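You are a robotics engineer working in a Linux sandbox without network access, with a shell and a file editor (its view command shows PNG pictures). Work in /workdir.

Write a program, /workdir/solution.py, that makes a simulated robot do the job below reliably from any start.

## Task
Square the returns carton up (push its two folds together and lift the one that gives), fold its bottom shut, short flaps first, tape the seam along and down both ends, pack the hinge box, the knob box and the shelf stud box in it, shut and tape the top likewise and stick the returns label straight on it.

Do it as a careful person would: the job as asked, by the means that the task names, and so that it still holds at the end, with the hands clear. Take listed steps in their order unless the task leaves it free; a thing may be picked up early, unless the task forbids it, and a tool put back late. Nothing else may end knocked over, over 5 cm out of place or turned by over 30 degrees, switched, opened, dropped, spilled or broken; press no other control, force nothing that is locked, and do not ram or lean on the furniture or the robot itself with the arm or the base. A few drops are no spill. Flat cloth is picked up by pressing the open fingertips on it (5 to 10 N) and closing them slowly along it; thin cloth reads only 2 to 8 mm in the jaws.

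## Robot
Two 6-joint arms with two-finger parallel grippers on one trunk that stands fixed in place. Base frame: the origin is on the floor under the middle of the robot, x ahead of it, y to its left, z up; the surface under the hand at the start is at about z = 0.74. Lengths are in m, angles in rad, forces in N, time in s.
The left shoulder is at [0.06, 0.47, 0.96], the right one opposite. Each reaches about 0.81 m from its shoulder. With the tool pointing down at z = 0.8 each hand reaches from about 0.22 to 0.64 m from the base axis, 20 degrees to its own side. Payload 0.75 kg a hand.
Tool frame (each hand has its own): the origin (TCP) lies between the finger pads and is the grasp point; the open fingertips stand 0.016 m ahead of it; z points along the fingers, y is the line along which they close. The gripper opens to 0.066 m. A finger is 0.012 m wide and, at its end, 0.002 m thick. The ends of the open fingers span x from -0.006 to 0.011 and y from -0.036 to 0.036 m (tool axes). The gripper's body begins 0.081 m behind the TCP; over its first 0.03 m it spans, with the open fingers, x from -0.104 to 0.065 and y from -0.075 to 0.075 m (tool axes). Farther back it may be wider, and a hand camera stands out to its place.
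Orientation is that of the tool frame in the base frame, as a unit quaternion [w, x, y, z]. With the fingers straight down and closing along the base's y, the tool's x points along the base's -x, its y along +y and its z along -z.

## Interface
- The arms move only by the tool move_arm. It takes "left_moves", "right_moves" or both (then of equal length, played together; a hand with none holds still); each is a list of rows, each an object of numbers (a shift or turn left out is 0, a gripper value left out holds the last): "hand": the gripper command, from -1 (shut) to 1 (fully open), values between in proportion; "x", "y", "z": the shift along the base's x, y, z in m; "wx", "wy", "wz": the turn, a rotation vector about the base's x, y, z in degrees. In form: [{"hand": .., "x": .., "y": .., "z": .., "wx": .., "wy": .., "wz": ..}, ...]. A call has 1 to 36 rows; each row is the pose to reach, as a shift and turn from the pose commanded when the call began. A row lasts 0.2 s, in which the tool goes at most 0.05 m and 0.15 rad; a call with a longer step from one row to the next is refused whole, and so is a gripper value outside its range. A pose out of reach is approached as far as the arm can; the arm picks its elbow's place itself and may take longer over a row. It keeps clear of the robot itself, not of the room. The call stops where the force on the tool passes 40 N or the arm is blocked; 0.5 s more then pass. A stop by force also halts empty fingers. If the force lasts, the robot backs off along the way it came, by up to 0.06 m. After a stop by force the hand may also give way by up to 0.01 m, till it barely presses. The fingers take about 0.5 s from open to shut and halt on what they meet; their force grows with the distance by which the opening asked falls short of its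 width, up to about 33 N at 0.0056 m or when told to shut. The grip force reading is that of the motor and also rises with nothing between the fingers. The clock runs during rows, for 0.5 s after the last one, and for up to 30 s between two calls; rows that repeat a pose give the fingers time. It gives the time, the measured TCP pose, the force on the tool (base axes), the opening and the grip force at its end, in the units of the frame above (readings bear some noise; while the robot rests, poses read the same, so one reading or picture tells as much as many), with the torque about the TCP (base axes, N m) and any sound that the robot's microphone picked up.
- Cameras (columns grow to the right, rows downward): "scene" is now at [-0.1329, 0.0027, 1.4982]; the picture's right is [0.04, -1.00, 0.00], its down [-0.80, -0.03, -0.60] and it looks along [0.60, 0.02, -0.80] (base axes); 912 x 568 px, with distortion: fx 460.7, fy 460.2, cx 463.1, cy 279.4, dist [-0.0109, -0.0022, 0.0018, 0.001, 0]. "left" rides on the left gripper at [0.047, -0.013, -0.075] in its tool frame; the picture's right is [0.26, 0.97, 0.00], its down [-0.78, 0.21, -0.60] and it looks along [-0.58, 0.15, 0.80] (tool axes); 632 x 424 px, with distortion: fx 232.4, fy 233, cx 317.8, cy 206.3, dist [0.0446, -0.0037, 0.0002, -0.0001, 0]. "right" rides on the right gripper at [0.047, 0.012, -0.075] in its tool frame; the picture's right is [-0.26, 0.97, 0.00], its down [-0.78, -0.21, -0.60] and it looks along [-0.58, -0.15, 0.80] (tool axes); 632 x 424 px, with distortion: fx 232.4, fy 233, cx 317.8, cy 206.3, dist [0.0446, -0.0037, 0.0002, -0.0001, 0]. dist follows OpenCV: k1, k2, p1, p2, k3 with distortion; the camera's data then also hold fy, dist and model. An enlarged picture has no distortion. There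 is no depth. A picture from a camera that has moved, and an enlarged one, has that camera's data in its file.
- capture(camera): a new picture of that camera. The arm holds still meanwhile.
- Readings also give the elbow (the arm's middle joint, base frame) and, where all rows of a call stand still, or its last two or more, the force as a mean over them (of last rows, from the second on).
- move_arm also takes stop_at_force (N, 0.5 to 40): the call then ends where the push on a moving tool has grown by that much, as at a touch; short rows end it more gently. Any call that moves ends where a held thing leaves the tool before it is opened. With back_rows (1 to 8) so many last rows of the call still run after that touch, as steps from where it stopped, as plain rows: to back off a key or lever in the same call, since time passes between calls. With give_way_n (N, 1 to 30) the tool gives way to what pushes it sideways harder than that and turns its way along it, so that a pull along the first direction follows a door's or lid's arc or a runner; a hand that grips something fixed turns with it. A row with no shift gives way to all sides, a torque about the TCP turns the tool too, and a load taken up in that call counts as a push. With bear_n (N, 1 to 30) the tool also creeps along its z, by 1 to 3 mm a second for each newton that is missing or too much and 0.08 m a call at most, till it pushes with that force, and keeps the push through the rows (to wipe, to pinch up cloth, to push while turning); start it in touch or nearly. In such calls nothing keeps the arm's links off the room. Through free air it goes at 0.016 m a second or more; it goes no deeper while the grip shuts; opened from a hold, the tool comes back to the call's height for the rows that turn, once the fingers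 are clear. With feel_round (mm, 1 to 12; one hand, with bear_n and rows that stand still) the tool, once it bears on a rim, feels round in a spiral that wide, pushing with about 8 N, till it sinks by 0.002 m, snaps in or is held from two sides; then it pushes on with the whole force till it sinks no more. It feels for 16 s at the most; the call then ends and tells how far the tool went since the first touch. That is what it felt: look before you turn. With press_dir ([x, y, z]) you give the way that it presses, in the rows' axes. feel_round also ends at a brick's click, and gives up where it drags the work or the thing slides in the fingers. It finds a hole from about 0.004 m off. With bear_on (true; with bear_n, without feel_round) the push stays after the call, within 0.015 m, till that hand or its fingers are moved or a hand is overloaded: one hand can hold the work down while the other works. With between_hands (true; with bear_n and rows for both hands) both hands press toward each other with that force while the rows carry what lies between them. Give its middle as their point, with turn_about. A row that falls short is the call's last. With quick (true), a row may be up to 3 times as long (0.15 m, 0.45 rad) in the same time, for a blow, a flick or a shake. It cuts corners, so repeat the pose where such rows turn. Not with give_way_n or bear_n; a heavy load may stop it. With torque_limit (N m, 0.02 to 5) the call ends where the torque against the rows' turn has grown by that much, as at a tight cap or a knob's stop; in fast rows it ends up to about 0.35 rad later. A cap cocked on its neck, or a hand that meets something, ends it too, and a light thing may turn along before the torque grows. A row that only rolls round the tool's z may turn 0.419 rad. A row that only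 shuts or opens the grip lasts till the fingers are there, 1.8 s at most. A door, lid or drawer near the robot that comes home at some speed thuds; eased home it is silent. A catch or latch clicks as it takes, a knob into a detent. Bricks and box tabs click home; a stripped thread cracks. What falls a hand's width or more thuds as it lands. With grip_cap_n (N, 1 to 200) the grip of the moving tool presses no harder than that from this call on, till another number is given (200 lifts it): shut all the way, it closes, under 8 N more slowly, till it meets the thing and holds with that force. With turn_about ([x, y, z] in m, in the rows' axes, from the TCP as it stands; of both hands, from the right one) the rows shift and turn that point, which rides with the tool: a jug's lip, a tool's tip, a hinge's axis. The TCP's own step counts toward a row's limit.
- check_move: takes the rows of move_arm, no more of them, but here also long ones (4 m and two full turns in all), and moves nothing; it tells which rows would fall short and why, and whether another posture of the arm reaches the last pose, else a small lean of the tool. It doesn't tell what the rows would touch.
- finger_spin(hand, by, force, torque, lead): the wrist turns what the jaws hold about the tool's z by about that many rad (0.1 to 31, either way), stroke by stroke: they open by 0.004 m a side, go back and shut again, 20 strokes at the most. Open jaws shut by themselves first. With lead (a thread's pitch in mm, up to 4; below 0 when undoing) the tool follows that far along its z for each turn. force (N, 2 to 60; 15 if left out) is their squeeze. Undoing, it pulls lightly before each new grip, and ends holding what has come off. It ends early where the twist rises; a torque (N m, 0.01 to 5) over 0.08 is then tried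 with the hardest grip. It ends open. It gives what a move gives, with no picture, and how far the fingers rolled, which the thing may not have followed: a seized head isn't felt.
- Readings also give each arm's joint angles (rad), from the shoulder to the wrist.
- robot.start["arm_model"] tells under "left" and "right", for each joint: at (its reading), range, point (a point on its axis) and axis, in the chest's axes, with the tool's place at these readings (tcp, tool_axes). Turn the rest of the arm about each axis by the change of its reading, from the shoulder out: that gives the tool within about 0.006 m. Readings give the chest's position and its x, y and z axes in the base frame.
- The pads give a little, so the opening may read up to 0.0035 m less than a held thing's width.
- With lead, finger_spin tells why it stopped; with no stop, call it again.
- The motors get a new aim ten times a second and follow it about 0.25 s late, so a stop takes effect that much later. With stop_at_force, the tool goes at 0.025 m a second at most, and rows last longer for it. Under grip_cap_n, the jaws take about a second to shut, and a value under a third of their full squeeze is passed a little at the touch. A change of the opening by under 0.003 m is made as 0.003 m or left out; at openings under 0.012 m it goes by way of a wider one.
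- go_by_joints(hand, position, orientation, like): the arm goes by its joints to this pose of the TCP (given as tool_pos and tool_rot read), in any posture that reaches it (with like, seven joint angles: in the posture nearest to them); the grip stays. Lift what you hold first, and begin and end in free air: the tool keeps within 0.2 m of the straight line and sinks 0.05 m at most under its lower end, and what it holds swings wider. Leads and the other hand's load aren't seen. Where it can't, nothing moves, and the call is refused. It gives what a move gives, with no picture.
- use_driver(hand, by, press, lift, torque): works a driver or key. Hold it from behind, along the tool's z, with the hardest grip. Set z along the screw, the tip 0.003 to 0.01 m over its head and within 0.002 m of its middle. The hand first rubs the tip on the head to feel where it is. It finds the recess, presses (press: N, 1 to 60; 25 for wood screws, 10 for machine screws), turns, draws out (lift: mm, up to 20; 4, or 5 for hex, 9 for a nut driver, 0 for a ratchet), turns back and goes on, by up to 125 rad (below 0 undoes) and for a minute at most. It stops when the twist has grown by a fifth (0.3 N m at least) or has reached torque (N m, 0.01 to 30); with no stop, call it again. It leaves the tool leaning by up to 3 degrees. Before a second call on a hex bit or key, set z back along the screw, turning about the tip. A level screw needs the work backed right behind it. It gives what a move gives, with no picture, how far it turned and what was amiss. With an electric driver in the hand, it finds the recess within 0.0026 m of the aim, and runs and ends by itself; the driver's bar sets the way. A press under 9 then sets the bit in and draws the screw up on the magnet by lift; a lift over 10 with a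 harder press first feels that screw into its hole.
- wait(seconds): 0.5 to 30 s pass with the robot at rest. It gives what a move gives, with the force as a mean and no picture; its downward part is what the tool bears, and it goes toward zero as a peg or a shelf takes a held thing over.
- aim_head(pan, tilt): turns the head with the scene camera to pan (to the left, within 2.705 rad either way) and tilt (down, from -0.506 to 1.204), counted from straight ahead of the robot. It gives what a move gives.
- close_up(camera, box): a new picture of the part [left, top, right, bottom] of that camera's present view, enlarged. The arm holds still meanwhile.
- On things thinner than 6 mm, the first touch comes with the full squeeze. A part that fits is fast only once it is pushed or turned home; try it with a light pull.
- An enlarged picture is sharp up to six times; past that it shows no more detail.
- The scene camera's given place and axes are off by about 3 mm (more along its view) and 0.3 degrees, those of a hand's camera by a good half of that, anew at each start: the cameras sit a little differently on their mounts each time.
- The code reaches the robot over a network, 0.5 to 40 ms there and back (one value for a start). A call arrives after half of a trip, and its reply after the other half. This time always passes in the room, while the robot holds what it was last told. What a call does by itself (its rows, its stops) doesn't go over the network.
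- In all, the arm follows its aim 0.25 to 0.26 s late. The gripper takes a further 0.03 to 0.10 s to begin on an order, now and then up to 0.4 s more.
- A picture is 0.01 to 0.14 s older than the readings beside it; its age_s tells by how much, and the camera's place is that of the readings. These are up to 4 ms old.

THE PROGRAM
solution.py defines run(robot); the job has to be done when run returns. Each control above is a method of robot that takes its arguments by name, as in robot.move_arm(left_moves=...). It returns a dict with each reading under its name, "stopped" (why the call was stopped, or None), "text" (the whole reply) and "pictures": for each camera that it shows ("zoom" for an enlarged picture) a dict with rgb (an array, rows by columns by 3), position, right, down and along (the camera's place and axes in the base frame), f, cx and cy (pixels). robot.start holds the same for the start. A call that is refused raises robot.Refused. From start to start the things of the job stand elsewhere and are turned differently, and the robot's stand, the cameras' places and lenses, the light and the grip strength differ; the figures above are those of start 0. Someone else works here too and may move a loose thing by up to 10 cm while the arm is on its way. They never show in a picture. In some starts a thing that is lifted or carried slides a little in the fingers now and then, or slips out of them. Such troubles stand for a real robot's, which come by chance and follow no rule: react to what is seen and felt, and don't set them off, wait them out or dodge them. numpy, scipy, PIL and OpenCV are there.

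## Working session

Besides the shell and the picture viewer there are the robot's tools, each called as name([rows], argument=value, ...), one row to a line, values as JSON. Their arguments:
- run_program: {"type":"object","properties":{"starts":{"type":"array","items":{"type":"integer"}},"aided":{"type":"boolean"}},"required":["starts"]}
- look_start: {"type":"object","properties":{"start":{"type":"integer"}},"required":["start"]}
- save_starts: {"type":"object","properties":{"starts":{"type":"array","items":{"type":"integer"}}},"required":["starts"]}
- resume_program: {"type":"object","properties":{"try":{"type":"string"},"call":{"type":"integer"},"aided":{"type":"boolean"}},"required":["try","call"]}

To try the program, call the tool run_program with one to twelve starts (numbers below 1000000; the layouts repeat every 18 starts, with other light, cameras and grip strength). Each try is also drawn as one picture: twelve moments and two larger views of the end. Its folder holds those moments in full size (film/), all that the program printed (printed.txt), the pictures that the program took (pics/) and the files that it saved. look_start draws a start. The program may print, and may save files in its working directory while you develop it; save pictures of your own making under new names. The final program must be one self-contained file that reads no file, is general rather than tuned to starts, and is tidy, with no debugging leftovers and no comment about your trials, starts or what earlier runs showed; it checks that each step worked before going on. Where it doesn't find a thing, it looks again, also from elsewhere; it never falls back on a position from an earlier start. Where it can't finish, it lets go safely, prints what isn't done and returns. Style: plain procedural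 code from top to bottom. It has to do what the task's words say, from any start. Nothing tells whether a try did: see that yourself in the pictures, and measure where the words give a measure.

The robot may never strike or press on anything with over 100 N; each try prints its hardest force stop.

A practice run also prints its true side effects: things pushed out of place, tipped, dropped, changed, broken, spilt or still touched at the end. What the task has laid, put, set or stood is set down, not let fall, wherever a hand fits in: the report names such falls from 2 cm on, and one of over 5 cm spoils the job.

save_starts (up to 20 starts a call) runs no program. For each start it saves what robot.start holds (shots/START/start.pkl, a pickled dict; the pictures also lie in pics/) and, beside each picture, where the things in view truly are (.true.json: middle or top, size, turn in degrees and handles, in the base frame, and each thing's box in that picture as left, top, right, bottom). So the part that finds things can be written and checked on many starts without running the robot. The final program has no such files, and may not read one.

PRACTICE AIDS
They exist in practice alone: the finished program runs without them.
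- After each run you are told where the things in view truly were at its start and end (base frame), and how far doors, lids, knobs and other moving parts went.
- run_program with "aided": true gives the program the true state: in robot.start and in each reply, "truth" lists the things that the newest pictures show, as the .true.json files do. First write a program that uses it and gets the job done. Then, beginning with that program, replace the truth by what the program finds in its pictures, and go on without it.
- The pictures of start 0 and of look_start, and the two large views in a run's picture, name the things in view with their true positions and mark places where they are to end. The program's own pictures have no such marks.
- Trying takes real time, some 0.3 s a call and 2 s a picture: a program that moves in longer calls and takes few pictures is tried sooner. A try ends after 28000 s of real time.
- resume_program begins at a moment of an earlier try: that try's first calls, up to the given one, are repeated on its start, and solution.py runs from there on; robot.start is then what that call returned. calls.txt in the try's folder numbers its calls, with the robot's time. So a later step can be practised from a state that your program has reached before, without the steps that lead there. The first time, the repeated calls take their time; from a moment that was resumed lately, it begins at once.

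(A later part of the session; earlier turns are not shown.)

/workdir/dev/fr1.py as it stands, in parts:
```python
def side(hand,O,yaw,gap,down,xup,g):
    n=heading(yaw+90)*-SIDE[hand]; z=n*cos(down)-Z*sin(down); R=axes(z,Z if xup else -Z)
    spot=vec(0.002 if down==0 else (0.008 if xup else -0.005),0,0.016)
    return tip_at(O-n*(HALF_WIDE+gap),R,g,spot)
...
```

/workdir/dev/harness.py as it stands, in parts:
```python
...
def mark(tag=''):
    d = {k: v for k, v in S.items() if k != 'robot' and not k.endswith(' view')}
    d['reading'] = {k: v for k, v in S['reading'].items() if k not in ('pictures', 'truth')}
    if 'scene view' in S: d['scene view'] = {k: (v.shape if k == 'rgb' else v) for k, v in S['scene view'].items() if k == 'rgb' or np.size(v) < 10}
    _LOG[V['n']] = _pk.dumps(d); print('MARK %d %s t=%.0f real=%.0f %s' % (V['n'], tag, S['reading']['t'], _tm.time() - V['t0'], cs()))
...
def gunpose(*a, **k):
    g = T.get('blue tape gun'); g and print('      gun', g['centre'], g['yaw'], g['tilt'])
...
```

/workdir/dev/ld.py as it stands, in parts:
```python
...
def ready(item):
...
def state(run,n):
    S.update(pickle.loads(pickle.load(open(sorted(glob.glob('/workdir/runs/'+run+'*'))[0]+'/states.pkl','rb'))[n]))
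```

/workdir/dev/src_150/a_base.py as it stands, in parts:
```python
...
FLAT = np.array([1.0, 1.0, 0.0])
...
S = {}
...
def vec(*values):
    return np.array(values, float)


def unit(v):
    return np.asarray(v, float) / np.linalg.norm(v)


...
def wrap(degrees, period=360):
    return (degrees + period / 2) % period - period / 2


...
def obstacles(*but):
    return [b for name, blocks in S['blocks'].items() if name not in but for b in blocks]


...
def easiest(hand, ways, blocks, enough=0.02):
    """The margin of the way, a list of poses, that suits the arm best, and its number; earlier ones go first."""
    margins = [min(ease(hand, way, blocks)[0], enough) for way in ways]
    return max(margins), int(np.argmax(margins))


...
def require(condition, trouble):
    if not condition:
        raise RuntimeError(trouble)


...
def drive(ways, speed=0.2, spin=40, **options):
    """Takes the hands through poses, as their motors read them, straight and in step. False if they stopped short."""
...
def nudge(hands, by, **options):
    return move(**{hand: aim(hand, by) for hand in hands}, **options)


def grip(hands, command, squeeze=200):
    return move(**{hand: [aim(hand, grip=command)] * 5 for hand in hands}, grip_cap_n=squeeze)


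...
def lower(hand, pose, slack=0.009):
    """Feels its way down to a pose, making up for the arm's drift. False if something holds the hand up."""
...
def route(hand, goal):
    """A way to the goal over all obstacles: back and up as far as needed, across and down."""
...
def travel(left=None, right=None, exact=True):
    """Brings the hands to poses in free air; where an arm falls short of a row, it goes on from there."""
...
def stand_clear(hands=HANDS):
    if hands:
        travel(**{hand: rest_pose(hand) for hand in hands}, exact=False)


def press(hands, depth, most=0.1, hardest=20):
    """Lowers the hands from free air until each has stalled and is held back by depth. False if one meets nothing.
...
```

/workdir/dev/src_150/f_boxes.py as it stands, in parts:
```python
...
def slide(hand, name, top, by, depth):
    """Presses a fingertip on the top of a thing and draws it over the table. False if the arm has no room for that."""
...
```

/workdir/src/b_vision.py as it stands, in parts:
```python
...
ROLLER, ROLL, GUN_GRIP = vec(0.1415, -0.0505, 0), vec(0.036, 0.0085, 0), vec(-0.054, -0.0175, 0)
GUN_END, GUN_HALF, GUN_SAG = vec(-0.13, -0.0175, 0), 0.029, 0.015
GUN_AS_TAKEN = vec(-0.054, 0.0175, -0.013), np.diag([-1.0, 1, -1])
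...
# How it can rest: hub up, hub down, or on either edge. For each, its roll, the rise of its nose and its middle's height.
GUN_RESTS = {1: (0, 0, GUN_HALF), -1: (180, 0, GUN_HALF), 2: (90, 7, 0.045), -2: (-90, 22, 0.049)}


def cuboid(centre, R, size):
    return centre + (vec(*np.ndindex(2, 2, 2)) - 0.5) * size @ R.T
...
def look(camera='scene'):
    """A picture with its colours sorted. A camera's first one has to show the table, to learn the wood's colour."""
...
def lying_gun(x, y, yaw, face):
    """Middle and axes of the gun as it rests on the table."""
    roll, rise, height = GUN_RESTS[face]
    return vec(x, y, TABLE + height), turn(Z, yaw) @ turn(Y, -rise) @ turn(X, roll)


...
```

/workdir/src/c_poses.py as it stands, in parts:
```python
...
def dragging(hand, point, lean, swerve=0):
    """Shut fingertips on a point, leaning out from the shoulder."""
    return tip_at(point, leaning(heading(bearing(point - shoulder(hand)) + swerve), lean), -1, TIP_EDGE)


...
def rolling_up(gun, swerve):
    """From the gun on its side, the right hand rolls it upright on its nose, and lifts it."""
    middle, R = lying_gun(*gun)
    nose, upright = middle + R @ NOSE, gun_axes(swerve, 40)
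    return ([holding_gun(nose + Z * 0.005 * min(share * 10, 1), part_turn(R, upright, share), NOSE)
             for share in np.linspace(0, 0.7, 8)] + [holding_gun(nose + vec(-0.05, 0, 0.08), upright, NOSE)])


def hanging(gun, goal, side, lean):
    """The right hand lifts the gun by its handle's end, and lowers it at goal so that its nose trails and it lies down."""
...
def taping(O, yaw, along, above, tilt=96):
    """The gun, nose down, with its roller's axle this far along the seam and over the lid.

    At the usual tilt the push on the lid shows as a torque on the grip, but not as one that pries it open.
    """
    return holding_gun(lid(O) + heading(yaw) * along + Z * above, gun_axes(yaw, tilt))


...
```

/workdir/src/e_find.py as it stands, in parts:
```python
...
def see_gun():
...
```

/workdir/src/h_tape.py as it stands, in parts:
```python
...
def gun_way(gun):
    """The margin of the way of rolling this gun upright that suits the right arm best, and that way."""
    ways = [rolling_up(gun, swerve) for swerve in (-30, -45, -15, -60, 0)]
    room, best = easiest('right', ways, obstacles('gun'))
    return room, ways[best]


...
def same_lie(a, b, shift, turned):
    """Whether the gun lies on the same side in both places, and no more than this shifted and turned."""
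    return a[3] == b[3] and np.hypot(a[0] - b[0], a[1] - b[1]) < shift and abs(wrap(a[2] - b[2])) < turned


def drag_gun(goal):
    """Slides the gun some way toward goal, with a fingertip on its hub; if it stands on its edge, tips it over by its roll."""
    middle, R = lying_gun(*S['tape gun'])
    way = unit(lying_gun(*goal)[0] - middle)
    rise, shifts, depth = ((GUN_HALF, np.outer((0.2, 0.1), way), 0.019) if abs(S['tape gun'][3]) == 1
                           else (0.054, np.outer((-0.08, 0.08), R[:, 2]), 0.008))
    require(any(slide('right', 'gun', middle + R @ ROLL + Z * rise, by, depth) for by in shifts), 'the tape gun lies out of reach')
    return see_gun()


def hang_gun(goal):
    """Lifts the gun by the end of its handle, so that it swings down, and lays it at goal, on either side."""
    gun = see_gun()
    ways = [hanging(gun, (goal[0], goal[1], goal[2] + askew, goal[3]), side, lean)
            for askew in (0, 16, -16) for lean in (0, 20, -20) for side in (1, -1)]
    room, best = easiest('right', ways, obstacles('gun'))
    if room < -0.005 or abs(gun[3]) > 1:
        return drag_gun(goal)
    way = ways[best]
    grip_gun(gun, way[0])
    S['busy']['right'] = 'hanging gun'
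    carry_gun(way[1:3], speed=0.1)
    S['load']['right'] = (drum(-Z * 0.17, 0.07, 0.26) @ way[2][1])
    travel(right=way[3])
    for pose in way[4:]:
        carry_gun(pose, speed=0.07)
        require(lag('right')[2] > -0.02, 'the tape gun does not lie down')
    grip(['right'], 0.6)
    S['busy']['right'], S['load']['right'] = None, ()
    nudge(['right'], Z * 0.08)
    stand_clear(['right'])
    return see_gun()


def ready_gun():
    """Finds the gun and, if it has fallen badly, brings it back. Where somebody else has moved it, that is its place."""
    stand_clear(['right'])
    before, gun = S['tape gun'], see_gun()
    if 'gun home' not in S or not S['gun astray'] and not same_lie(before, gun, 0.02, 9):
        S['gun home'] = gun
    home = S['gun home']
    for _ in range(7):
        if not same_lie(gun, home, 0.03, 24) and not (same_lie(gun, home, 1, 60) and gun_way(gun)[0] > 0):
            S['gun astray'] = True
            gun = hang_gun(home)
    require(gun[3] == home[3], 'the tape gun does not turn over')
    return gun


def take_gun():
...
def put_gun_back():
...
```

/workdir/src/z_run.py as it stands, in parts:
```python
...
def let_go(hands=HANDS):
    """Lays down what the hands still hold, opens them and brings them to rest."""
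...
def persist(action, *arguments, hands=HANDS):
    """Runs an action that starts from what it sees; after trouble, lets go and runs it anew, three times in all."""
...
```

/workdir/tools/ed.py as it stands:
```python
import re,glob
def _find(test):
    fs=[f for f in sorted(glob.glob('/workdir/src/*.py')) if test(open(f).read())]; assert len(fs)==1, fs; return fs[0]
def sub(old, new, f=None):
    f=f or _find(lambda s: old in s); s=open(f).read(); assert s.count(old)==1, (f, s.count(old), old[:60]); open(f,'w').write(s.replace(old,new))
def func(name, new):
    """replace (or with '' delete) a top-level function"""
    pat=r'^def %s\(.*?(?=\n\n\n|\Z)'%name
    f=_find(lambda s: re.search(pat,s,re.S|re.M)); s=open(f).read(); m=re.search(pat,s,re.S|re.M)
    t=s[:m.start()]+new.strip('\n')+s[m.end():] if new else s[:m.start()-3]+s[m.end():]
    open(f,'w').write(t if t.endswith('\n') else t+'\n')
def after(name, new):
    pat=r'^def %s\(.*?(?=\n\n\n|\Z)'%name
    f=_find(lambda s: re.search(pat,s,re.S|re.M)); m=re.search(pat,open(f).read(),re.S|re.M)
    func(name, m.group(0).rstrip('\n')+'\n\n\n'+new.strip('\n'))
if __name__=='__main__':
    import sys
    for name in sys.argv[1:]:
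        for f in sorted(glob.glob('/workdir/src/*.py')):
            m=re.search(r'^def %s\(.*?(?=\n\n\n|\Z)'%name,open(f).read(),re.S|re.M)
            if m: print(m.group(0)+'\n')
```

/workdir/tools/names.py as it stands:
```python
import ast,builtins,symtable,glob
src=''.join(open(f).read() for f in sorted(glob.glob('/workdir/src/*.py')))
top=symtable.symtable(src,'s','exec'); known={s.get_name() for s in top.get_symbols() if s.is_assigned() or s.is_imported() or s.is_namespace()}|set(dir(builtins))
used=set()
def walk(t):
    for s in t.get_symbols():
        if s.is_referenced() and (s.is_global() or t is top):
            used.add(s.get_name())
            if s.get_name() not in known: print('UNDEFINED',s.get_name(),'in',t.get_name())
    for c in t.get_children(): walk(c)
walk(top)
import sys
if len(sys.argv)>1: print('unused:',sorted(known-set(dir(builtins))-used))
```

resume_program(try="150_start39", call=349, aided=true)

```text
start 39: the program ran to its end; ended at 669 s after 176 calls; force stops 0; side effects: rt carton back bottom is still touched; rt carton front bottom is still touched; picture: runs/155_start39/film.png
truly, at the start (base frame, m): returns carton middle [0.389, -0.041, 0.742], turned -114.0 degrees; hinge box middle [0.442, 0.133, 0.759], turned -9.0 degrees; returns carton inside top [0.348, -0.023, 0.818], turned -114.0 degrees; knob box middle [0.26, 0.187, 0.759], turned -75.0 degrees; shelf stud box middle [0.32, 0.311, 0.754], turned -73.0 degrees; returns label middle [0.451, 0.263, 0.815], turned -75.0 degrees; returns carton left wall middle [0.403, -0.008, 0.748], turned to 2.0 degrees (shut 90.0, open 0.0); returns carton front bottom flap middle [0.308, -0.005, 0.742], turned to 0.0 degrees (shut 90.0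, open 0.0); returns carton left bottom flap middle [0.326, 0.026, 0.748], turned to 0.0 degrees (shut 90.0, open 0.0); returns carton back wall middle [0.329, -0.178, 0.751], turned to 178.0 degrees (shut 90.0, open 0.0); label feeder middle [0.476, 0.269, 0.777], turned -75.0 degrees; returns carton back bottom flap middle [0.247, -0.142, 0.751], turned to 0.0 degrees (shut 90.0, open 0.0); returns carton front top flap middle [0.47, -0.077, 0.742], turned to 0.0 degrees (shut 90.0, open 0.0); returns carton left top flap middle [0.481, -0.043, 0.748], turned to 0.0 degrees (shut 90.0, open 0.0); returns carton back top flap middle [0.41, -0.214, 0.751], turned to 0.0 degrees (shut 90.0, open 0.0); leaflet middle [0.702, -0.026, 0.873], turned -94.0 degrees
truly, at the end (base frame, m): returns carton middle [0.347, -0.056, 0.866], turned -17.0 degrees; hinge box middle [0.437, 0.538, 0.759], turned -119.0 degrees; knob box middle [0.298, 0.538, 0.759], turned 60.0 degrees; shelf stud box middle [0.319, 0.42, 0.754], turned -151.0 degrees; returns label middle [0.451, 0.263, 0.815], turned -75.0 degrees; returns carton left bottom flap middle [0.302, 0.037, 0.912], turned to 91.3 degrees (shut 90.0, open 0.0); returns carton front bottom flap middle [0.358, -0.019, 0.92], turned to 85.4 degrees (shut 90.0, open 0.0); returns carton left wall middle [0.266, 0.05, 0.866], turned to 87.4 degrees (shut 90.0, open 0.0); returns carton back bottom flap middle [0.387, 0.054, 0.926], turned to 75.8 degrees (shut 90.0, open 0.0); returns carton right bottom flap middle [0.443, -0.004, 0.912], turned to 91.3 degrees (shut 90.0, open 0.0); returns carton left top flap middle [0.265, 0.05, 0.782], turned to -1.2 degrees (shut 90.0, open 0.0); returns carton front top flap middle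 [0.347, -0.054, 0.778], turned to 2.0 degrees (shut 90.0, open 0.0); blue tape gun middle [0.358, -0.408, 0.769], turned -1.0 degrees; label feeder middle [0.476, 0.269, 0.777], turned -75.0 degrees; leaflet middle [0.713, -0.004, 0.873], turned -94.0 degrees
truly, parts that move: returns carton left wall turns from 90 (shut) to 0 (open) degrees: 2 at the start, 2 to 135 on the way, 87.4 at the end; returns carton front bottom flap turns from 90 (shut) to 0 (open) degrees: 0 at the start, 0 to 90.4 on the way, 85.4 at the end; returns carton left bottom flap turns from 90 (shut) to 0 (open) degrees: 0 at the start, -8.5 to 150.7 on the way, 91.3 at the end; returns carton back wall turns from 90 (shut) to 0 (open) degrees: 178 at the start, 45 to 178 on the way, 92.6 at the end; returns carton back bottom flap turns from 90 (shut) to 0 (open) degrees: 0 at the start, -12.1 to 82.1 on the way, 75.8 at the end; returns carton front top flap turns from 90 (shut) to 0 (open) degrees: 0 at the start, -0.6 to 6.6 on the way, 2 at the end; returns carton left top flap turns from 90 (shut) to 0 (open) degrees: 0 at the start, -1.4 to 0 on the way, -1.2 at the end; returns carton back top flap turns from 90 (shut) to 0 (open) degrees: 0 at the start, -0.6 to 8.6 on the way, 3 at the end
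   REPLAY DIFFERS [ 0.    -0.006  0.004 -0.05  -0.171  0.063  0.026]
Trying again, because the tape gun has slipped or caught
The end
```

```bash
cd /workdir; cat runs/155*/log.txt | cut -c1-200
```

```text
   REPLAY DIFFERS [ 0.    -0.006  0.004 -0.05  -0.171  0.063  0.026]
   gun [ 0.6   -0.224] -84 no truth -2
   gun [ 0.6   -0.224] -85 no truth -2
   gun [ 0.528 -0.231] -91 no truth -2
MARK 356 hang_gun t=491 real=48 O[0.369 0.012 0.866] y-21.0 t[-0. -0. -1.] th87.7 bb=76 bt=5 fb=86 lb=91 rb=91 
   gun [ 0.528 -0.231] -91 no truth -2
   gun [ 0.459 -0.232] -100 no truth -2
MARK 380 hang_gun t=514 real=84 O[0.369 0.012 0.866] y-21.0 t[-0. -0. -1.] th87.7 bb=77 bt=5 fb=86 lb=91 rb=91 
   gun [ 0.459 -0.233] -100 no truth -2
   gun [ 0.403 -0.225] -125 no truth 1
MARK 401 hang_gun t=535 real=116 O[0.369 0.011 0.866] y-21.0 t[-0. -0. -1.] th87.4 bb=77 bt=4 fb=86 lb=91 rb=91 
   gun [ 0.403 -0.225] -125 no truth 1
   gun [ 0.363 -0.424] -126 err [ 5. -2.] 0.9 1
      gun [0.358, -0.422, 0.769] -127.0 0
MARK 415 hang_gun t=552 real=142 O[0.369 0.011 0.866] y-21.0 t[-0. -0. -1.] th87.4 bb=77 bt=4 fb=86 lb=91 rb=91 
   gun [ 0.363 -0.423] -126 err [ 5. -1.] 1.0 1
   gun [ 0.355 -0.224] -129 err [ 5. -1.] 0.9 1
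      gun [0.35, -0.223, 0.769] -130.0 0
MARK 428 hang_gun t=568 real=166 O[0.371 0.014 0.866] y-19.0 t[-0. -0. -1.] th87.4 bb=76 bt=4 fb=86 lb=91 rb=91 
   gun [ 0.355 -0.224] -129 err [ 5. -1.] 0.6 1
   gun [ 0.37  -0.428] -131 err [ 5. -1.] 1.1 1
      gun [0.365, -0.427, 0.769] -132.0 0
MARK 442 hang_gun t=585 real=193 O[0.373 0.016 0.866] y-17.0 t[-0. -0. -1.] th87.4 bb=76 bt=3 fb=86 lb=91 rb=91 
   gun [ 0.37  -0.428] -131 err [ 5. -1.] 1.0 1
   gun [ 0.298 -0.232] -115 err [ 5. -2.] 1.0 1
      gun [0.293, -0.23, 0.769] -116.0 0
MARK 454 hang_gun t=600 real=218 O[0.373 0.016 0.866] y-17.0 t[-0. -0. -1.] th87.4 bb=76 fb=85 lb=91 rb=91 
   gun by hand [ 0.297 -0.23 ] -117 err [ 4. -0.] -0.5
   gripped o19.6 miss[-3 -2  1] lag3 F2
   SHORT #466 right hand out of reach, approached as far as the arm can: row 3 (row 3: joint 6 at its end (1 is at the shoulder); short by 0.013 m and 0.087 rad)
Trying again, because the tape gun has slipped or caught
   gun [ 0.363 -0.404] -1 err [8. 2.] -0.4 1
MARK 478 put_gun_back t=635 real=273 O[0.373 0.016 0.866] y-17.0 t[-0. -0. -1.] th87.4 bb=76 fb=85 lb=91 rb=91 
   gun [ 0.363 -0.404] -1 err [8. 2.] -0.5 1
   gun by hand [ 0.356 -0.407] -2 err [ 1. -1.] -0.7
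   gripped o19.8 miss[ 1 -1  1] lag1 F3
MARK 494 take_gun t=655 real=305 O[0.373 0.016 0.866] y-17.0 t[-0. -0. -1.] th87.4 bb=76 fb=85 lb=91 rb=91 
   gun [ 0.365 -0.406] -1 err [7. 2.] -0.2 1
MARK 502 put_gun_back t=668 real=328 O[0.373 0.016 0.866] y-17.0 t[-0. -0. -1.] th87.4 bb=76 fb=85 lb=91 rb=91 
The end
```

```bash
cd /workdir && PYTHONPATH=tools python3 - <<'P'
from ed import *
sub("""    ways = [rolling_up(gun, swerve) for swerve in (-30, -45, -15, -60, 0)]
""","""    beyond = wrap(gun[2]) - np.clip(wrap(gun[2]), -45, 50)
    ways = [rolling_up(gun, swerve + beyond) for swerve in (-30, -45, -15, -60, 0)]
""")
func('drag_gun','''def drag_gun(gun):
    """Slides the gun toward the free table, with a fingertip on its hub; if it stands on its edge, tips it over by its roll."""
    middle, R = lying_gun(*gun)
    roll, way = middle + R @ ROLL, (GUN_YARD - middle) * FLAT
    pushes = ([(roll + Z * GUN_HALF, way * share, 0.019) for share in (1, 0.6, 0.3)] if abs(gun[3]) == 1 else
              [(roll + Z * 0.04 + R[:, 2] * side * 0.05, -R[:, 2] * side * 0.09, 0) for side in (1, -1)])
    require(any(slide('right', 'gun', *push) for push in pushes), 'the tape gun lies out of reach')
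    return see_gun()
''')
sub('''def hang_gun(goal):
    """Lifts the gun by the end of its handle, so that it swings down, and lays it at goal, on either side."""
    gun = see_gun()
    ways = [hanging(gun, (goal[0], goal[1], goal[2] + askew, goal[3]), side, lean)
            for askew in (0, 16, -16) for lean in (0, 20, -20) for side in (1, -1)]
''','''def hang_gun(gun):
    """Lifts the gun by the end of its handle, so that it swings down, and lays it on the free table, hub up."""
    ways = [hanging(gun, (*GUN_YARD[:2], yaw, 1), side, lean) for yaw in (15, 35, -10) for lean in (0, 20, -20) for side in (1, -1)]
''')
sub("        return drag_gun(goal)","        return drag_gun(gun)")
sub("""    home = S['gun home']
    for _ in range(7):
        if not same_lie(gun, home, 0.03, 24) and not (same_lie(gun, home, 1, 60) and gun_way(gun)[0] > 0):
            S['gun astray'] = True
            gun = hang_gun(home)
    require(gun[3] == home[3], 'the tape gun does not turn over')
""","""    for _ in range(7):
        if gun[3] != 1 or not same_lie(gun, S['gun home'], 0.03, 24) and gun_way(gun)[0] < 0:
            S['gun astray'] = True
            gun = hang_gun(gun)
    require(gun[3] == 1, 'the tape gun does not turn over')
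""")
sub('''Finds the gun and, if it has fallen badly, brings it back.''','''Finds the gun and, if it has fallen badly, lays it ready.''')
sub("""GUN_RESTS = {""","""GUN_RESTS = {""")
sub("""-2: (-90, 22, 0.049)}
""","""-2: (-90, 22, 0.049)}
# Where the right arm has most freedom to put a fallen gun right.
GUN_YARD = vec(0.47, -0.5, 0)
""")
func('slide','''def slide(hand, name, start, by, depth):
    """Moves a thing with a fingertip that is pressed on its top by depth, or else set beside it. False if the arm has no room."""
    ways = [[dragging(hand, start + shift, lean, swerve) for shift in (Z * 0.03, 0 * Z, by)]
            for lean in (15, 28, 40, 50) for swerve in (0, 35, -35, 70, -70)]
    room, best = easiest(hand, ways, obstacles(name), 0.015)
    if room > 0.008:
        travel(**{hand: ways[best][0]})
        require(press([hand], depth) if depth else lower(hand, ways[best][1]), 'the fingertip has missed the ' + name)
        nudge([hand], by + unit(by) * 0.008, speed=0.04)
        nudge([hand], Z * 0.05)
        stand_clear([hand])
    return room > 0.008
''')
P
cat > dev/gy.py <<'P'
exec(open('/workdir/dev/ld.py').read())
state('150_start39',327); S['gun in hand']=GUN_AS_TAKEN; S['blocks'].pop('gun',0)
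for yard in ((0.47,-0.5),(0.43,-0.5),(0.45,-0.45)):
  for face in (1,-1):
    out=[]
    for yaw in range(-180,180,30):
        gun=(*yard,yaw,face)
        ways=[hanging(gun,(*yard,y,1),side,lean) for y in (15,35,-10) for lean in (0,20,-20) for side in (1,-1)]
        out.append('%d:%.0f/%.0f'%(yaw,easiest('right',ways,obstacles('gun'))[0]*1000, gun_way(gun)[0]*1000 if face==1 else 0))
    print(yard,face,*out)
P
python3 dev/gy.py
```

```text
(0.47, -0.5) 1 -180:20/-17 -150:20/-11 -120:20/-19 -90:20/20 -60:20/20 -30:20/20 0:20/20 30:20/20 60:20/20 90:20/20 120:20/20 150:20/2
(0.47, -0.5) -1 -180:20/0 -150:20/0 -120:20/0 -90:20/0 -60:20/0 -30:20/0 0:20/0 30:20/0 60:20/0 90:20/0 120:20/0 150:20/0
(0.43, -0.5) 1 -180:20/-17 -150:20/1 -120:20/-30 -90:20/15 -60:20/20 -30:20/20 0:20/20 30:20/20 60:20/20 90:20/20 120:20/20 150:20/9
(0.43, -0.5) -1 -180:20/0 -150:20/0 -120:20/0 -90:20/0 -60:20/0 -30:20/0 0:20/0 30:20/0 60:20/0 90:20/0 120:20/0 150:20/0
(0.45, -0.45) 1 -180:20/-9 -150:20/-1 -120:20/9 -90:20/-13 -60:20/20 -30:20/20 0:20/20 30:20/20 60:20/20 90:20/20 120:20/20 150:20/16
(0.45, -0.45) -1 -180:20/0 -150:20/0 -120:20/0 -90:20/0 -60:20/0 -30:20/0 0:20/0 30:20/0 60:20/0 90:20/0 120:20/0 150:20/0
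```

```bash
cd /workdir && cat src/g_bottom.py
```

```text
# ------------------------------------------------- squaring and the bottom

def drag_flat(goal, goal_yaw):
    """Slides the flat carton with a fingertip of each hand; if one cannot reach it, with the other's on its middle."""
    F, yaw = S['carton']

    def best_way(hand, spots):
        options = [[dragging(hand, F + (goal - F) * k * FLAT + turn(Z, yaw + (goal_yaw - yaw) * k) @ (*spot, 0.008), lean, swerve)
                    for k in np.linspace(0, 1, 9)] for lean in (20, 35, 50) for swerve in (0, 35, -35) for spot in spots]
        room, best = easiest(hand, options, obstacles('carton'))
        return room, hand, options[best]

    plans = [best_way(hand, [(-along * SIDE[hand], across) for across in (0, -0.085, 0.085) for along in (0.11, 0.15, 0.07)])
             for hand in HANDS]
    if min(plans)[0] < 0.003:
        plans = [max(best_way(hand, [(0, 0)]) for hand in HANDS)]
    ways = {hand: way for _, hand, way in plans}
    approach(**{hand: shifted(way[0], Z * 0.025) for hand, way in ways.items()})
    require(press(list(ways), 0.011), 'the fingertips have not met the flat carton')
    ends = {hand: measured(hand)[0] + way[-1][0] - way[0][0] for hand, way in ways.items()}
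    for i in range(1, 9):
        move(**{hand: shifted(way[i], aim(hand)[0] - way[i - 1][0] + relief(hand, 16)) for hand, way in ways.items()}, speed=0.06)
    for _ in range(3):
        move(**{hand: aim(hand, np.clip(ends[hand] - measured(hand)[0], -0.015, 0.015) * FLAT + relief(hand, 16))
                for hand in ways}, speed=0.06)
    move(**{hand: aim(hand, Z * 0.05 - lag(hand) * FLAT) for hand in ways})
    S['carton'] = at_height(goal, TABLE), goal_yaw if len(ways) == 2 else yaw


def place_flat():
    F, yaw = see_flat()
    goal, goal_yaw, best = choose(to_square, (-90, -80, -100), F, obstacles('carton'))
    for _ in range(5):
        if (suits(to_square, F, yaw, best) and abs(yaw + 90) < 18
                or np.linalg.norm(goal - F * FLAT) < 0.006 and abs(goal_yaw - yaw) < 2):
            return
        drag_flat(goal, goal_yaw)
        F, yaw = see_flat()


def fold_span():
    """How far the fingertips of the two hands are apart."""
    tips = [p + R @ TIP for p, R, _ in map(measured, HANDS)]
    return np.linalg.norm(tips[0] - tips[1])


def close_in(u):
    """The right fingertips skim the table, where they would jam, and push the carton against the left ones, which stay on it."""
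    floor = measured('right')[0][2] + 0.00005 * force('right')[2]
    for _ in range(36):
        height = measured('right')[0][2] - floor
        if height < 0.0005 or force('right')[2] > 12:
            step = Z * 0.002
        elif lag('right') @ u > -0.013 and force('right') @ u < 14:
            step = Z * 0.6 * (0.002 - height) + relief('right', 8) - u * 0.004
        else:
            return
        move(aim('left', relief('left', 9)), aim('right', step), speed=0.03)
    raise RuntimeError('the fingertips have not met the folds')


def push_folds():
    """Pushes the two folds together and lifts the right one, until the carton opens into a tube."""
    place_flat()
    F, yaw = S['carton']
    u = heading(yaw)
    approach(*[raised(hand, pose, 0.085) for hand, pose in zip(HANDS, at_folds(F, yaw, 0.014))])
    move_both([at_folds(F + Z * 0.028, yaw, 0.014)], speed=0.1)
    settle(HANDS)
    require(press(HANDS, 0.005, hardest=11) and measured('left')[0][2] < TABLE + 0.026, 'the fingertips have not met the table')
    close_in(u)
    move(right=aim('right', Z * 0.085 - u * 0.016), speed=0.06)
    span = fold_span()
    for _ in range(24):
        if fold_span() < span - 0.01 or not move(aim('left', relief('left', 12)), aim('right', Z * 0.001 - u * 0.004), speed=0.012):
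            break
    require(fold_span() < span - 0.006, 'the folds do not give')
    move(aim('left', (0.008 - lag('left') @ u) * u), aim('right', (-0.012 - lag('right') @ u) * u), speed=0.05)
    (left, R, _), (right, _, _) = measured('left'), measured('right')
    F = at_height(left + R @ TIP + u * 0.185, TABLE)
    F += heading(yaw + 90) * ((right - left) @ heading(yaw + 90))
    retrim('left', aim('left')[0] - at_folds(F, yaw, 0)[0][0])
    S['trim']['right'] = -u * 0.008, S['trim']['right'][1]
    require(move_both([at_folds(F, yaw, 0, skew) for skew in (42, 55, 70, 80, 88)], speed=0.05), 'the walls do not rise')
    if distance(hand_points([measured('left')]), obstacles('carton')).min() < 0.025:
        F, by = F + u * 0.025, u * 0.025
        move([aim('left', Z * 0.01), aim('left', Z * 0.012 + by)], [aim('right'), aim('right', by)], speed=0.04)
    call('wait', seconds=20)
    move([aim('left', Z * up - u * back) for up, back in ((0.03, 0.008), (0.07, 0.012), (0.1, 0.03))],
         [at_folds(F, yaw, gap, skew)[1] for gap, skew in ((0.005, 70), (0.005, 55), (0.04, 45))], speed=0.08)
    S['carton'] = F, yaw
    require(see_lying(0) > 28, 'the carton has stayed flat')


def lying_tube(x, y, yaw, skew):
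    """The carton on its front wall, whose walls have risen from where it lay flat around (x, y)."""
    return lying_panels(*(vec(x, y, 0) + heading(yaw) * 0.075 * (cos(skew) - 1))[:2], yaw, skew)


def see_lying(stiffness):
    """Finds the lying tube; gives the angle at which its walls stand."""
    return see_carton(lying_tube, TABLE, (45,), (10,), vec(0, 0, 0, stiffness))[0]


def stand_up():
    """Lifts the lying tube by its upper bottom flap and stands it on its top flaps."""
    stand_clear(['left'])
    skew = see_lying(0.03)
    F, yaw = S['carton']
    O = choose(to_stand, [-90], F, obstacles('carton'))[0] + BOTTOM
    hinge = upper_hinge(F, yaw, skew) + (heading(yaw + 90) - Z) * 0.003 * (1 + S['misses']['flap'])
    pinch = on_flap(hinge, yaw, 45, 0.8)
    over_edge = hinge - heading(yaw + 90) * 0.058 + Z * 0.004, pinch[1], 0.8
    approach(right=shifted(over_edge, -0.048 * pinch[1][:, 2] - heading(yaw + 90) * 0.01))
    move(right=over_edge, speed=0.08)
    move(right=[on_flap(hinge, yaw, 20, -1)[:1] + (pinch[1], -1)] + [gripping(pinch, -1)] * 4, speed=0.04, grip_cap_n=20)
    way = standing_up(O, skew)
    half = (pinch[0] + way[0][0]) / 2 + Z * 0.01, part_turn(pinch[1], way[0][1], 0.5), -1
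    require(move(right=[half] + way, speed=0.08), 'the tube has slipped or caught')
    grip(['right'], 0.3)
    move(right=raised('right', aim('right'), 0.05))
    S['blocks']['carton'].append(block(O, -90, 0.33, 0.13, BOTTOM_UP + 0.13))
    stand_clear(['right'])
    picture, steps = look_close(O, 0.46), (0.01, 0.01, 4, 8)
    if (find_carton(picture, lying_tube, (F[0], F[1], yaw, skew), steps)[1] + 0.03
            > find_carton(picture, lambda *values: standing_panels(BOTTOM_UP, *values, 0, 0, 0, 0), (O[0], O[1], -90, skew), steps)[1]):
        S['misses']['flap'] += 1
        raise RuntimeError('the tube is still lying')
    S['carton'], S['skew'] = (O, -90), skew


def make_square():
    """Pinches both short flaps and bends the walls past square, by more than they spring back.

    The tube is left a shade over square: from there it cannot sag back under the push on its flaps.
    """
    spring, rest = 60, 93
    skew, bends = see_tube(S['skew'])
    goal, _, best = choose(to_fold_short, [-90], S['carton'][0], obstacles('carton'))
    for _ in range(6):
        O, yaw = S['carton']
        if abs(skew - rest - 0.5) < 3 and suits(to_fold_short, O, yaw, best):
            return
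        pair = short_flap_pinch(O, yaw, skew, 12, 0.5, bends)
        approach(*[shifted(pose, Z * 0.048) for pose in pair])
        move_both([pair], speed=0.08)
        landed = min(lag(hand)[2] for hand in HANDS) < -0.02
        if not landed:
            grip(HANDS, -1)
        held = not landed and min(opening(hand) for hand in HANDS) > 0.001
        if held:
            bend = lambda *angles: move_both([short_flap_pinch(goal + BOTTOM + Z * 0.005, -90, angle, 3, -1)
                                              for angle in angles], speed=0.1)
            if skew < rest - 2.5:
                require(bend((skew + 90) / 2, 90, 90 + spring / 2, 90 + spring), 'the walls do not give')
                call('wait', seconds=15)
                bend(90 + spring / 2)
                spring = min(spring + 6, 70)
            bend(rest)
            nudge(HANDS, -Z * 0.007)
            S['carton'], skew = (goal + BOTTOM, -90), rest
        grip(HANDS, 0.3)
        move(*[raised(hand, aim(hand), 0.05) for hand in HANDS])
        stand_clear()
        skew, bends = see_tube(skew)
    require(abs(skew - 90) < 7, 'the carton does not stay square')


def lay_short_flaps():
    """Lays the short bottom flaps down with open fingers, which keep the loose tube square meanwhile."""
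    see_tube(93)
    O, yaw = S['carton']
    folds = first_folds(O, yaw)
    approach(*[shifted(pose, Z * 0.04) for pose in folds[0]])
    require(move_both(folds, speed=0.07), 'the short flaps do not give')
    call('wait', seconds=5)
    move_both([folding(O, heading(yaw), 0.11, *stage) for stage in ((100, 0.04, 38), (70, 0.045, 38), (35, 0.06, 38),
                                                                    (-10, 0.08, 38))], speed=0.1)
    S['flaps'] = 0, 70


def sink_short_flaps():
    """Bends the short bottom flaps far in and holds them, so that they spring back no higher than level."""
    folds = deep_folds(*see_standing())
    approach(*[shifted(pose, Z * 0.03) for pose in folds[0]])
    require(move_both(folds, speed=0.06), 'the short flaps do not give')
    call('wait', seconds=20)
    move_both([folds[3], folds[1], [shifted(pose, Z * 0.04) for pose in folds[0]]], speed=0.1)
    S['flaps'] = 0, 90


# ------------------------------------------------------ turning and shutting

def stroke(goal_yaw, over, goal):
    """Takes the carton by two corners, slides it to over and turns it toward goal_yaw; once there, slides it to goal."""
    O, yaw = S['carton']
    shut = min(S['flaps']) >= 90
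    room = lambda a: min(ease(hand, [pose], obstacles('carton'))[0] for hand, pose in zip(HANDS, turning(O, yaw, a, 0.028, shut)))
    corner, by = max(((a, np.clip(a + goal_yaw - yaw, min(a, 42), max(a, 138)) - a)
                      for a in yaw + 45 + 90 * np.arange(-8, 9) if 35 < a < 145),
                     key=lambda option: (min(room(option[0]), -0.008), abs(option[1]) + 100 * room(option[0])))
    last = abs(yaw + by - goal_yaw) < 1
    over, goal = (O + goal) / 2 if last and abs(by) < 30 else over, at_height(goal if last else over, O[2])
    stage = lambda place, turned, gap: turning(at_height(place, O[2]), yaw + turned, corner + turned, gap, shut)
    approach(*stage(O, 0, 0.028))
    move_both([stage(O, 0, 0.008)], speed=0.08)
    pinch_between(heading(corner), 0.011 if shut else 0.005)
    gap = (aim('left')[0] - aim('right')[0] - np.subtract(*[pose[0] for pose in stage(O, 0, 0)])) @ heading(corner) / 2
    require(move_both([stage(over, by * k, gap) for k in np.linspace(0, 1, 2 + int(abs(by) / 12))]
                      + [stage(goal, by, gap)], speed=0.08), 'the carton does not slide')
    miss = np.mean([pose[0] - measured(hand)[0] for hand, pose in zip(HANDS, stage(goal, by, gap))], axis=0)
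    move_both([stage(goal + miss, by, gap), stage(goal + miss / 2, by, 0.035)], speed=0.08)
    S['carton'] = goal, yaw + by


def arrange(needs, yaws, extra=0):
    """Slides and turns the standing carton until it suits a step; extra turns it end for end on the way."""
    O, yaw = see_standing()
    blocks = obstacles('carton')
    over = choose(to_turn(O[2], min(S['flaps']) >= 90), [0], O, blocks)[0]
    goal, goal_yaw, best = choose(needs, yaws, O, blocks)
    ends = 180 * np.floor((yaw - goal_yaw + 100) / 180) + extra
    for _ in range(8):
        by = goal_yaw + ends - yaw
        if (abs(by) < 6 and np.linalg.norm(goal - O * FLAT) < 0.009
                or abs(by) < (25 if len(yaws) > 1 else 6) and suits(needs, O, yaw - ends, best)):
            break
        persist(stroke, goal_yaw + ends, over, goal)
        halfway = (yaw + 2 * S['carton'][1]) / 3
        O, yaw = see_standing()
        yaw = halfway + wrap(yaw - halfway, 180)
        S['carton'] = O, yaw
    require(abs(goal_yaw + ends - yaw) < 30, 'the carton does not turn')
    S['carton'] = O, yaw - ends
    return S['carton']


def spread_flaps():
    """Bends the long flaps outward, so that the hands can reach into the carton from its sides."""
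    O, yaw = see_standing()
    spreads = spreading(O, yaw)
    approach(*spreads[0])
    require(move_both(spreads[1:], speed=0.08), 'the long flaps do not spread')
    call('wait', seconds=2)
    move_both([beside(O, yaw, 0.13, 0.07, 35), beside(O, yaw, 0.15, 0.14, 40)], speed=0.12)
    S['flaps'] = -62, S['flaps'][1]


def fold_short():
    """Bends the short flaps far in and holds them, so that they spring back no higher than level."""
    O, yaw = see_standing()
    folds = short_folds(O, yaw)
    approach(*[shifted(pose, Z * 0.045) for pose in folds[0]])
    bear_through(folds, 0.05)
    down = all(measured(hand)[0][2] < pose[0][2] + 0.012 for hand, pose in zip(HANDS, folds[-1]))
    call('wait', seconds=20 if down else 0.5)
    ease_off()
    move_both([folds[-4], folds[-7], [shifted(pose, Z * 0.06) for pose in folds[-10]]], speed=0.1)
    S['flaps'] = S['flaps'][0], 90 if down else 50
    require(down, 'a short flap has not gone down')


def crease_long(backer, last):
    """One hand bends its long flap down to an angle while the other backs the carton.

    An arm gives far under the level push. What makes up for that is taken back as the flap goes down, lest the
    fingertips shoot over its edge.
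    """
    see_standing()
    for angle in np.linspace(0, last, 13):
        most = np.interp(angle, (35, 70), (0.045, 0.012))
        for hand, (dp, dR) in S['trim'].items():
            S['trim'][hand] = dp - dp * FLAT * (1 - most / max(np.hypot(*dp[:2]), most)), dR
        require(bear_through([closing(*S['carton'], angle, backer)], 0.07), 'a long flap does not give')


def draw_back(lift):
    """Brings the hands back beside the carton, the left one lifted off its flap first."""
    ways = [[aim(hand, Z * up), shifted(pose, Z * up / 2), pose]
            for hand, pose, up in zip(HANDS, closing(*S['carton'], -45), (lift, 0))]
    ease_off()
    move(*ways, speed=0.12)


def hold_seam():
    """While the right hand keeps its long flap down, the left lays the other one down and takes both over."""
    O, yaw = see_standing()
    n = heading(yaw + 90)
    move(left=[shifted(holding_seam(O, yaw, 0.075), n * 0.09), holding_seam(O, yaw, 0.075)], speed=0.12)
    settle(['left'])
    move(left=holding_seam(O, yaw, 0.02), speed=0.05)
    move(left=retrim('left', (aim('left')[0] - measured('left')[0]) * FLAT), speed=0.05)
    move(left=holding_seam(O, yaw, -0.018), speed=0.05)
    move(right=[aim('right', Z * 0.06 - n * 0.02), aim('right', Z * 0.1 - n * 0.11)], speed=0.12)
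    S['flaps'] = 90, 90
    O, yaw = see_standing()
    p, R, _ = measured('left')
    tips = p + R @ TIP_EDGE - lid(O)
    if tips @ heading(yaw + 90) > -0.003 or tips[2] > 0.016 or flap_raised():
        S['flaps'] = 38, 90
        raise RuntimeError('a long flap has sprung up')
    S['busy']['left'] = 'seam'


def flap_raised():
    """Whether the carton looks more as if a long flap had sprung up than as if it were shut."""
    (O, yaw), picture = S['carton'], look_close(lid(S['carton'][0]), 0.46)
    shut, *sprung = [find_carton(picture, lambda x, y, yaw: standing_panels(O[2], x, y, yaw, 90, *flaps, 90, 90),
                                 (O[0], O[1], yaw), (0.01, 0.01, 4))[1] for flaps in ((90, 90), (40, 90), (90, 40), (15, 90), (90, 15))]
    return max(sprung) > shut + 0.012


def fold_long():
    """Folds the long flaps down and leaves the left hand on them.

    Pushed from one side, a steep flap would tip the carton over; pushed both at once all the way, one would
    give and the carton slide off that way. So they are started together and then bent one at a time.
    """
    folds = long_folds(*see_standing())
    approach(*folds[0])
    if S['flaps'][0] < 12:
        S['flaps'] = 0, 80
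        require(bear_through(folds[1:], 0.055), 'the long flaps jam on the short ones')
        S['flaps'] = 12, 90
        draw_back(0)
    crease_long('right', 84)
    S['flaps'] = 25, 90
    draw_back(0.08)
    crease_long('left', 96)
    S['flaps'] = 60, 90
    hold_seam()
```

```bash
cd /workdir && cat >> dev/harness.py <<'P'
def droptest():
    rng = np.random.default_rng(int(S['reading']['t'] * 10)); mark('before drop test'); V['roll'] = 0
    persist(take_gun)
    way = route('right', taping(*S['carton'], 0.07, 0.075)); k = rng.integers(1, len(way))
    drive({'right': way[:k + 1]}, 0.24, 42); grip(['right'], 1); grip(['right'], -1); let_go(['right']); look(); print('The drop test', k, len(way)); gunpose()
    try: persist(lambda: (take_gun(), put_gun_back()), hands=['right']); print('The gun is back')
    except RuntimeError as e: print('The gun is lost:', e)
P
./b.sh 'V["keep"]=V["roll"]=1; _run(S["robot"]); droptest()'; mkdir -p dev/src_156; cp src/* dev/src_156/
```

```text
built
```

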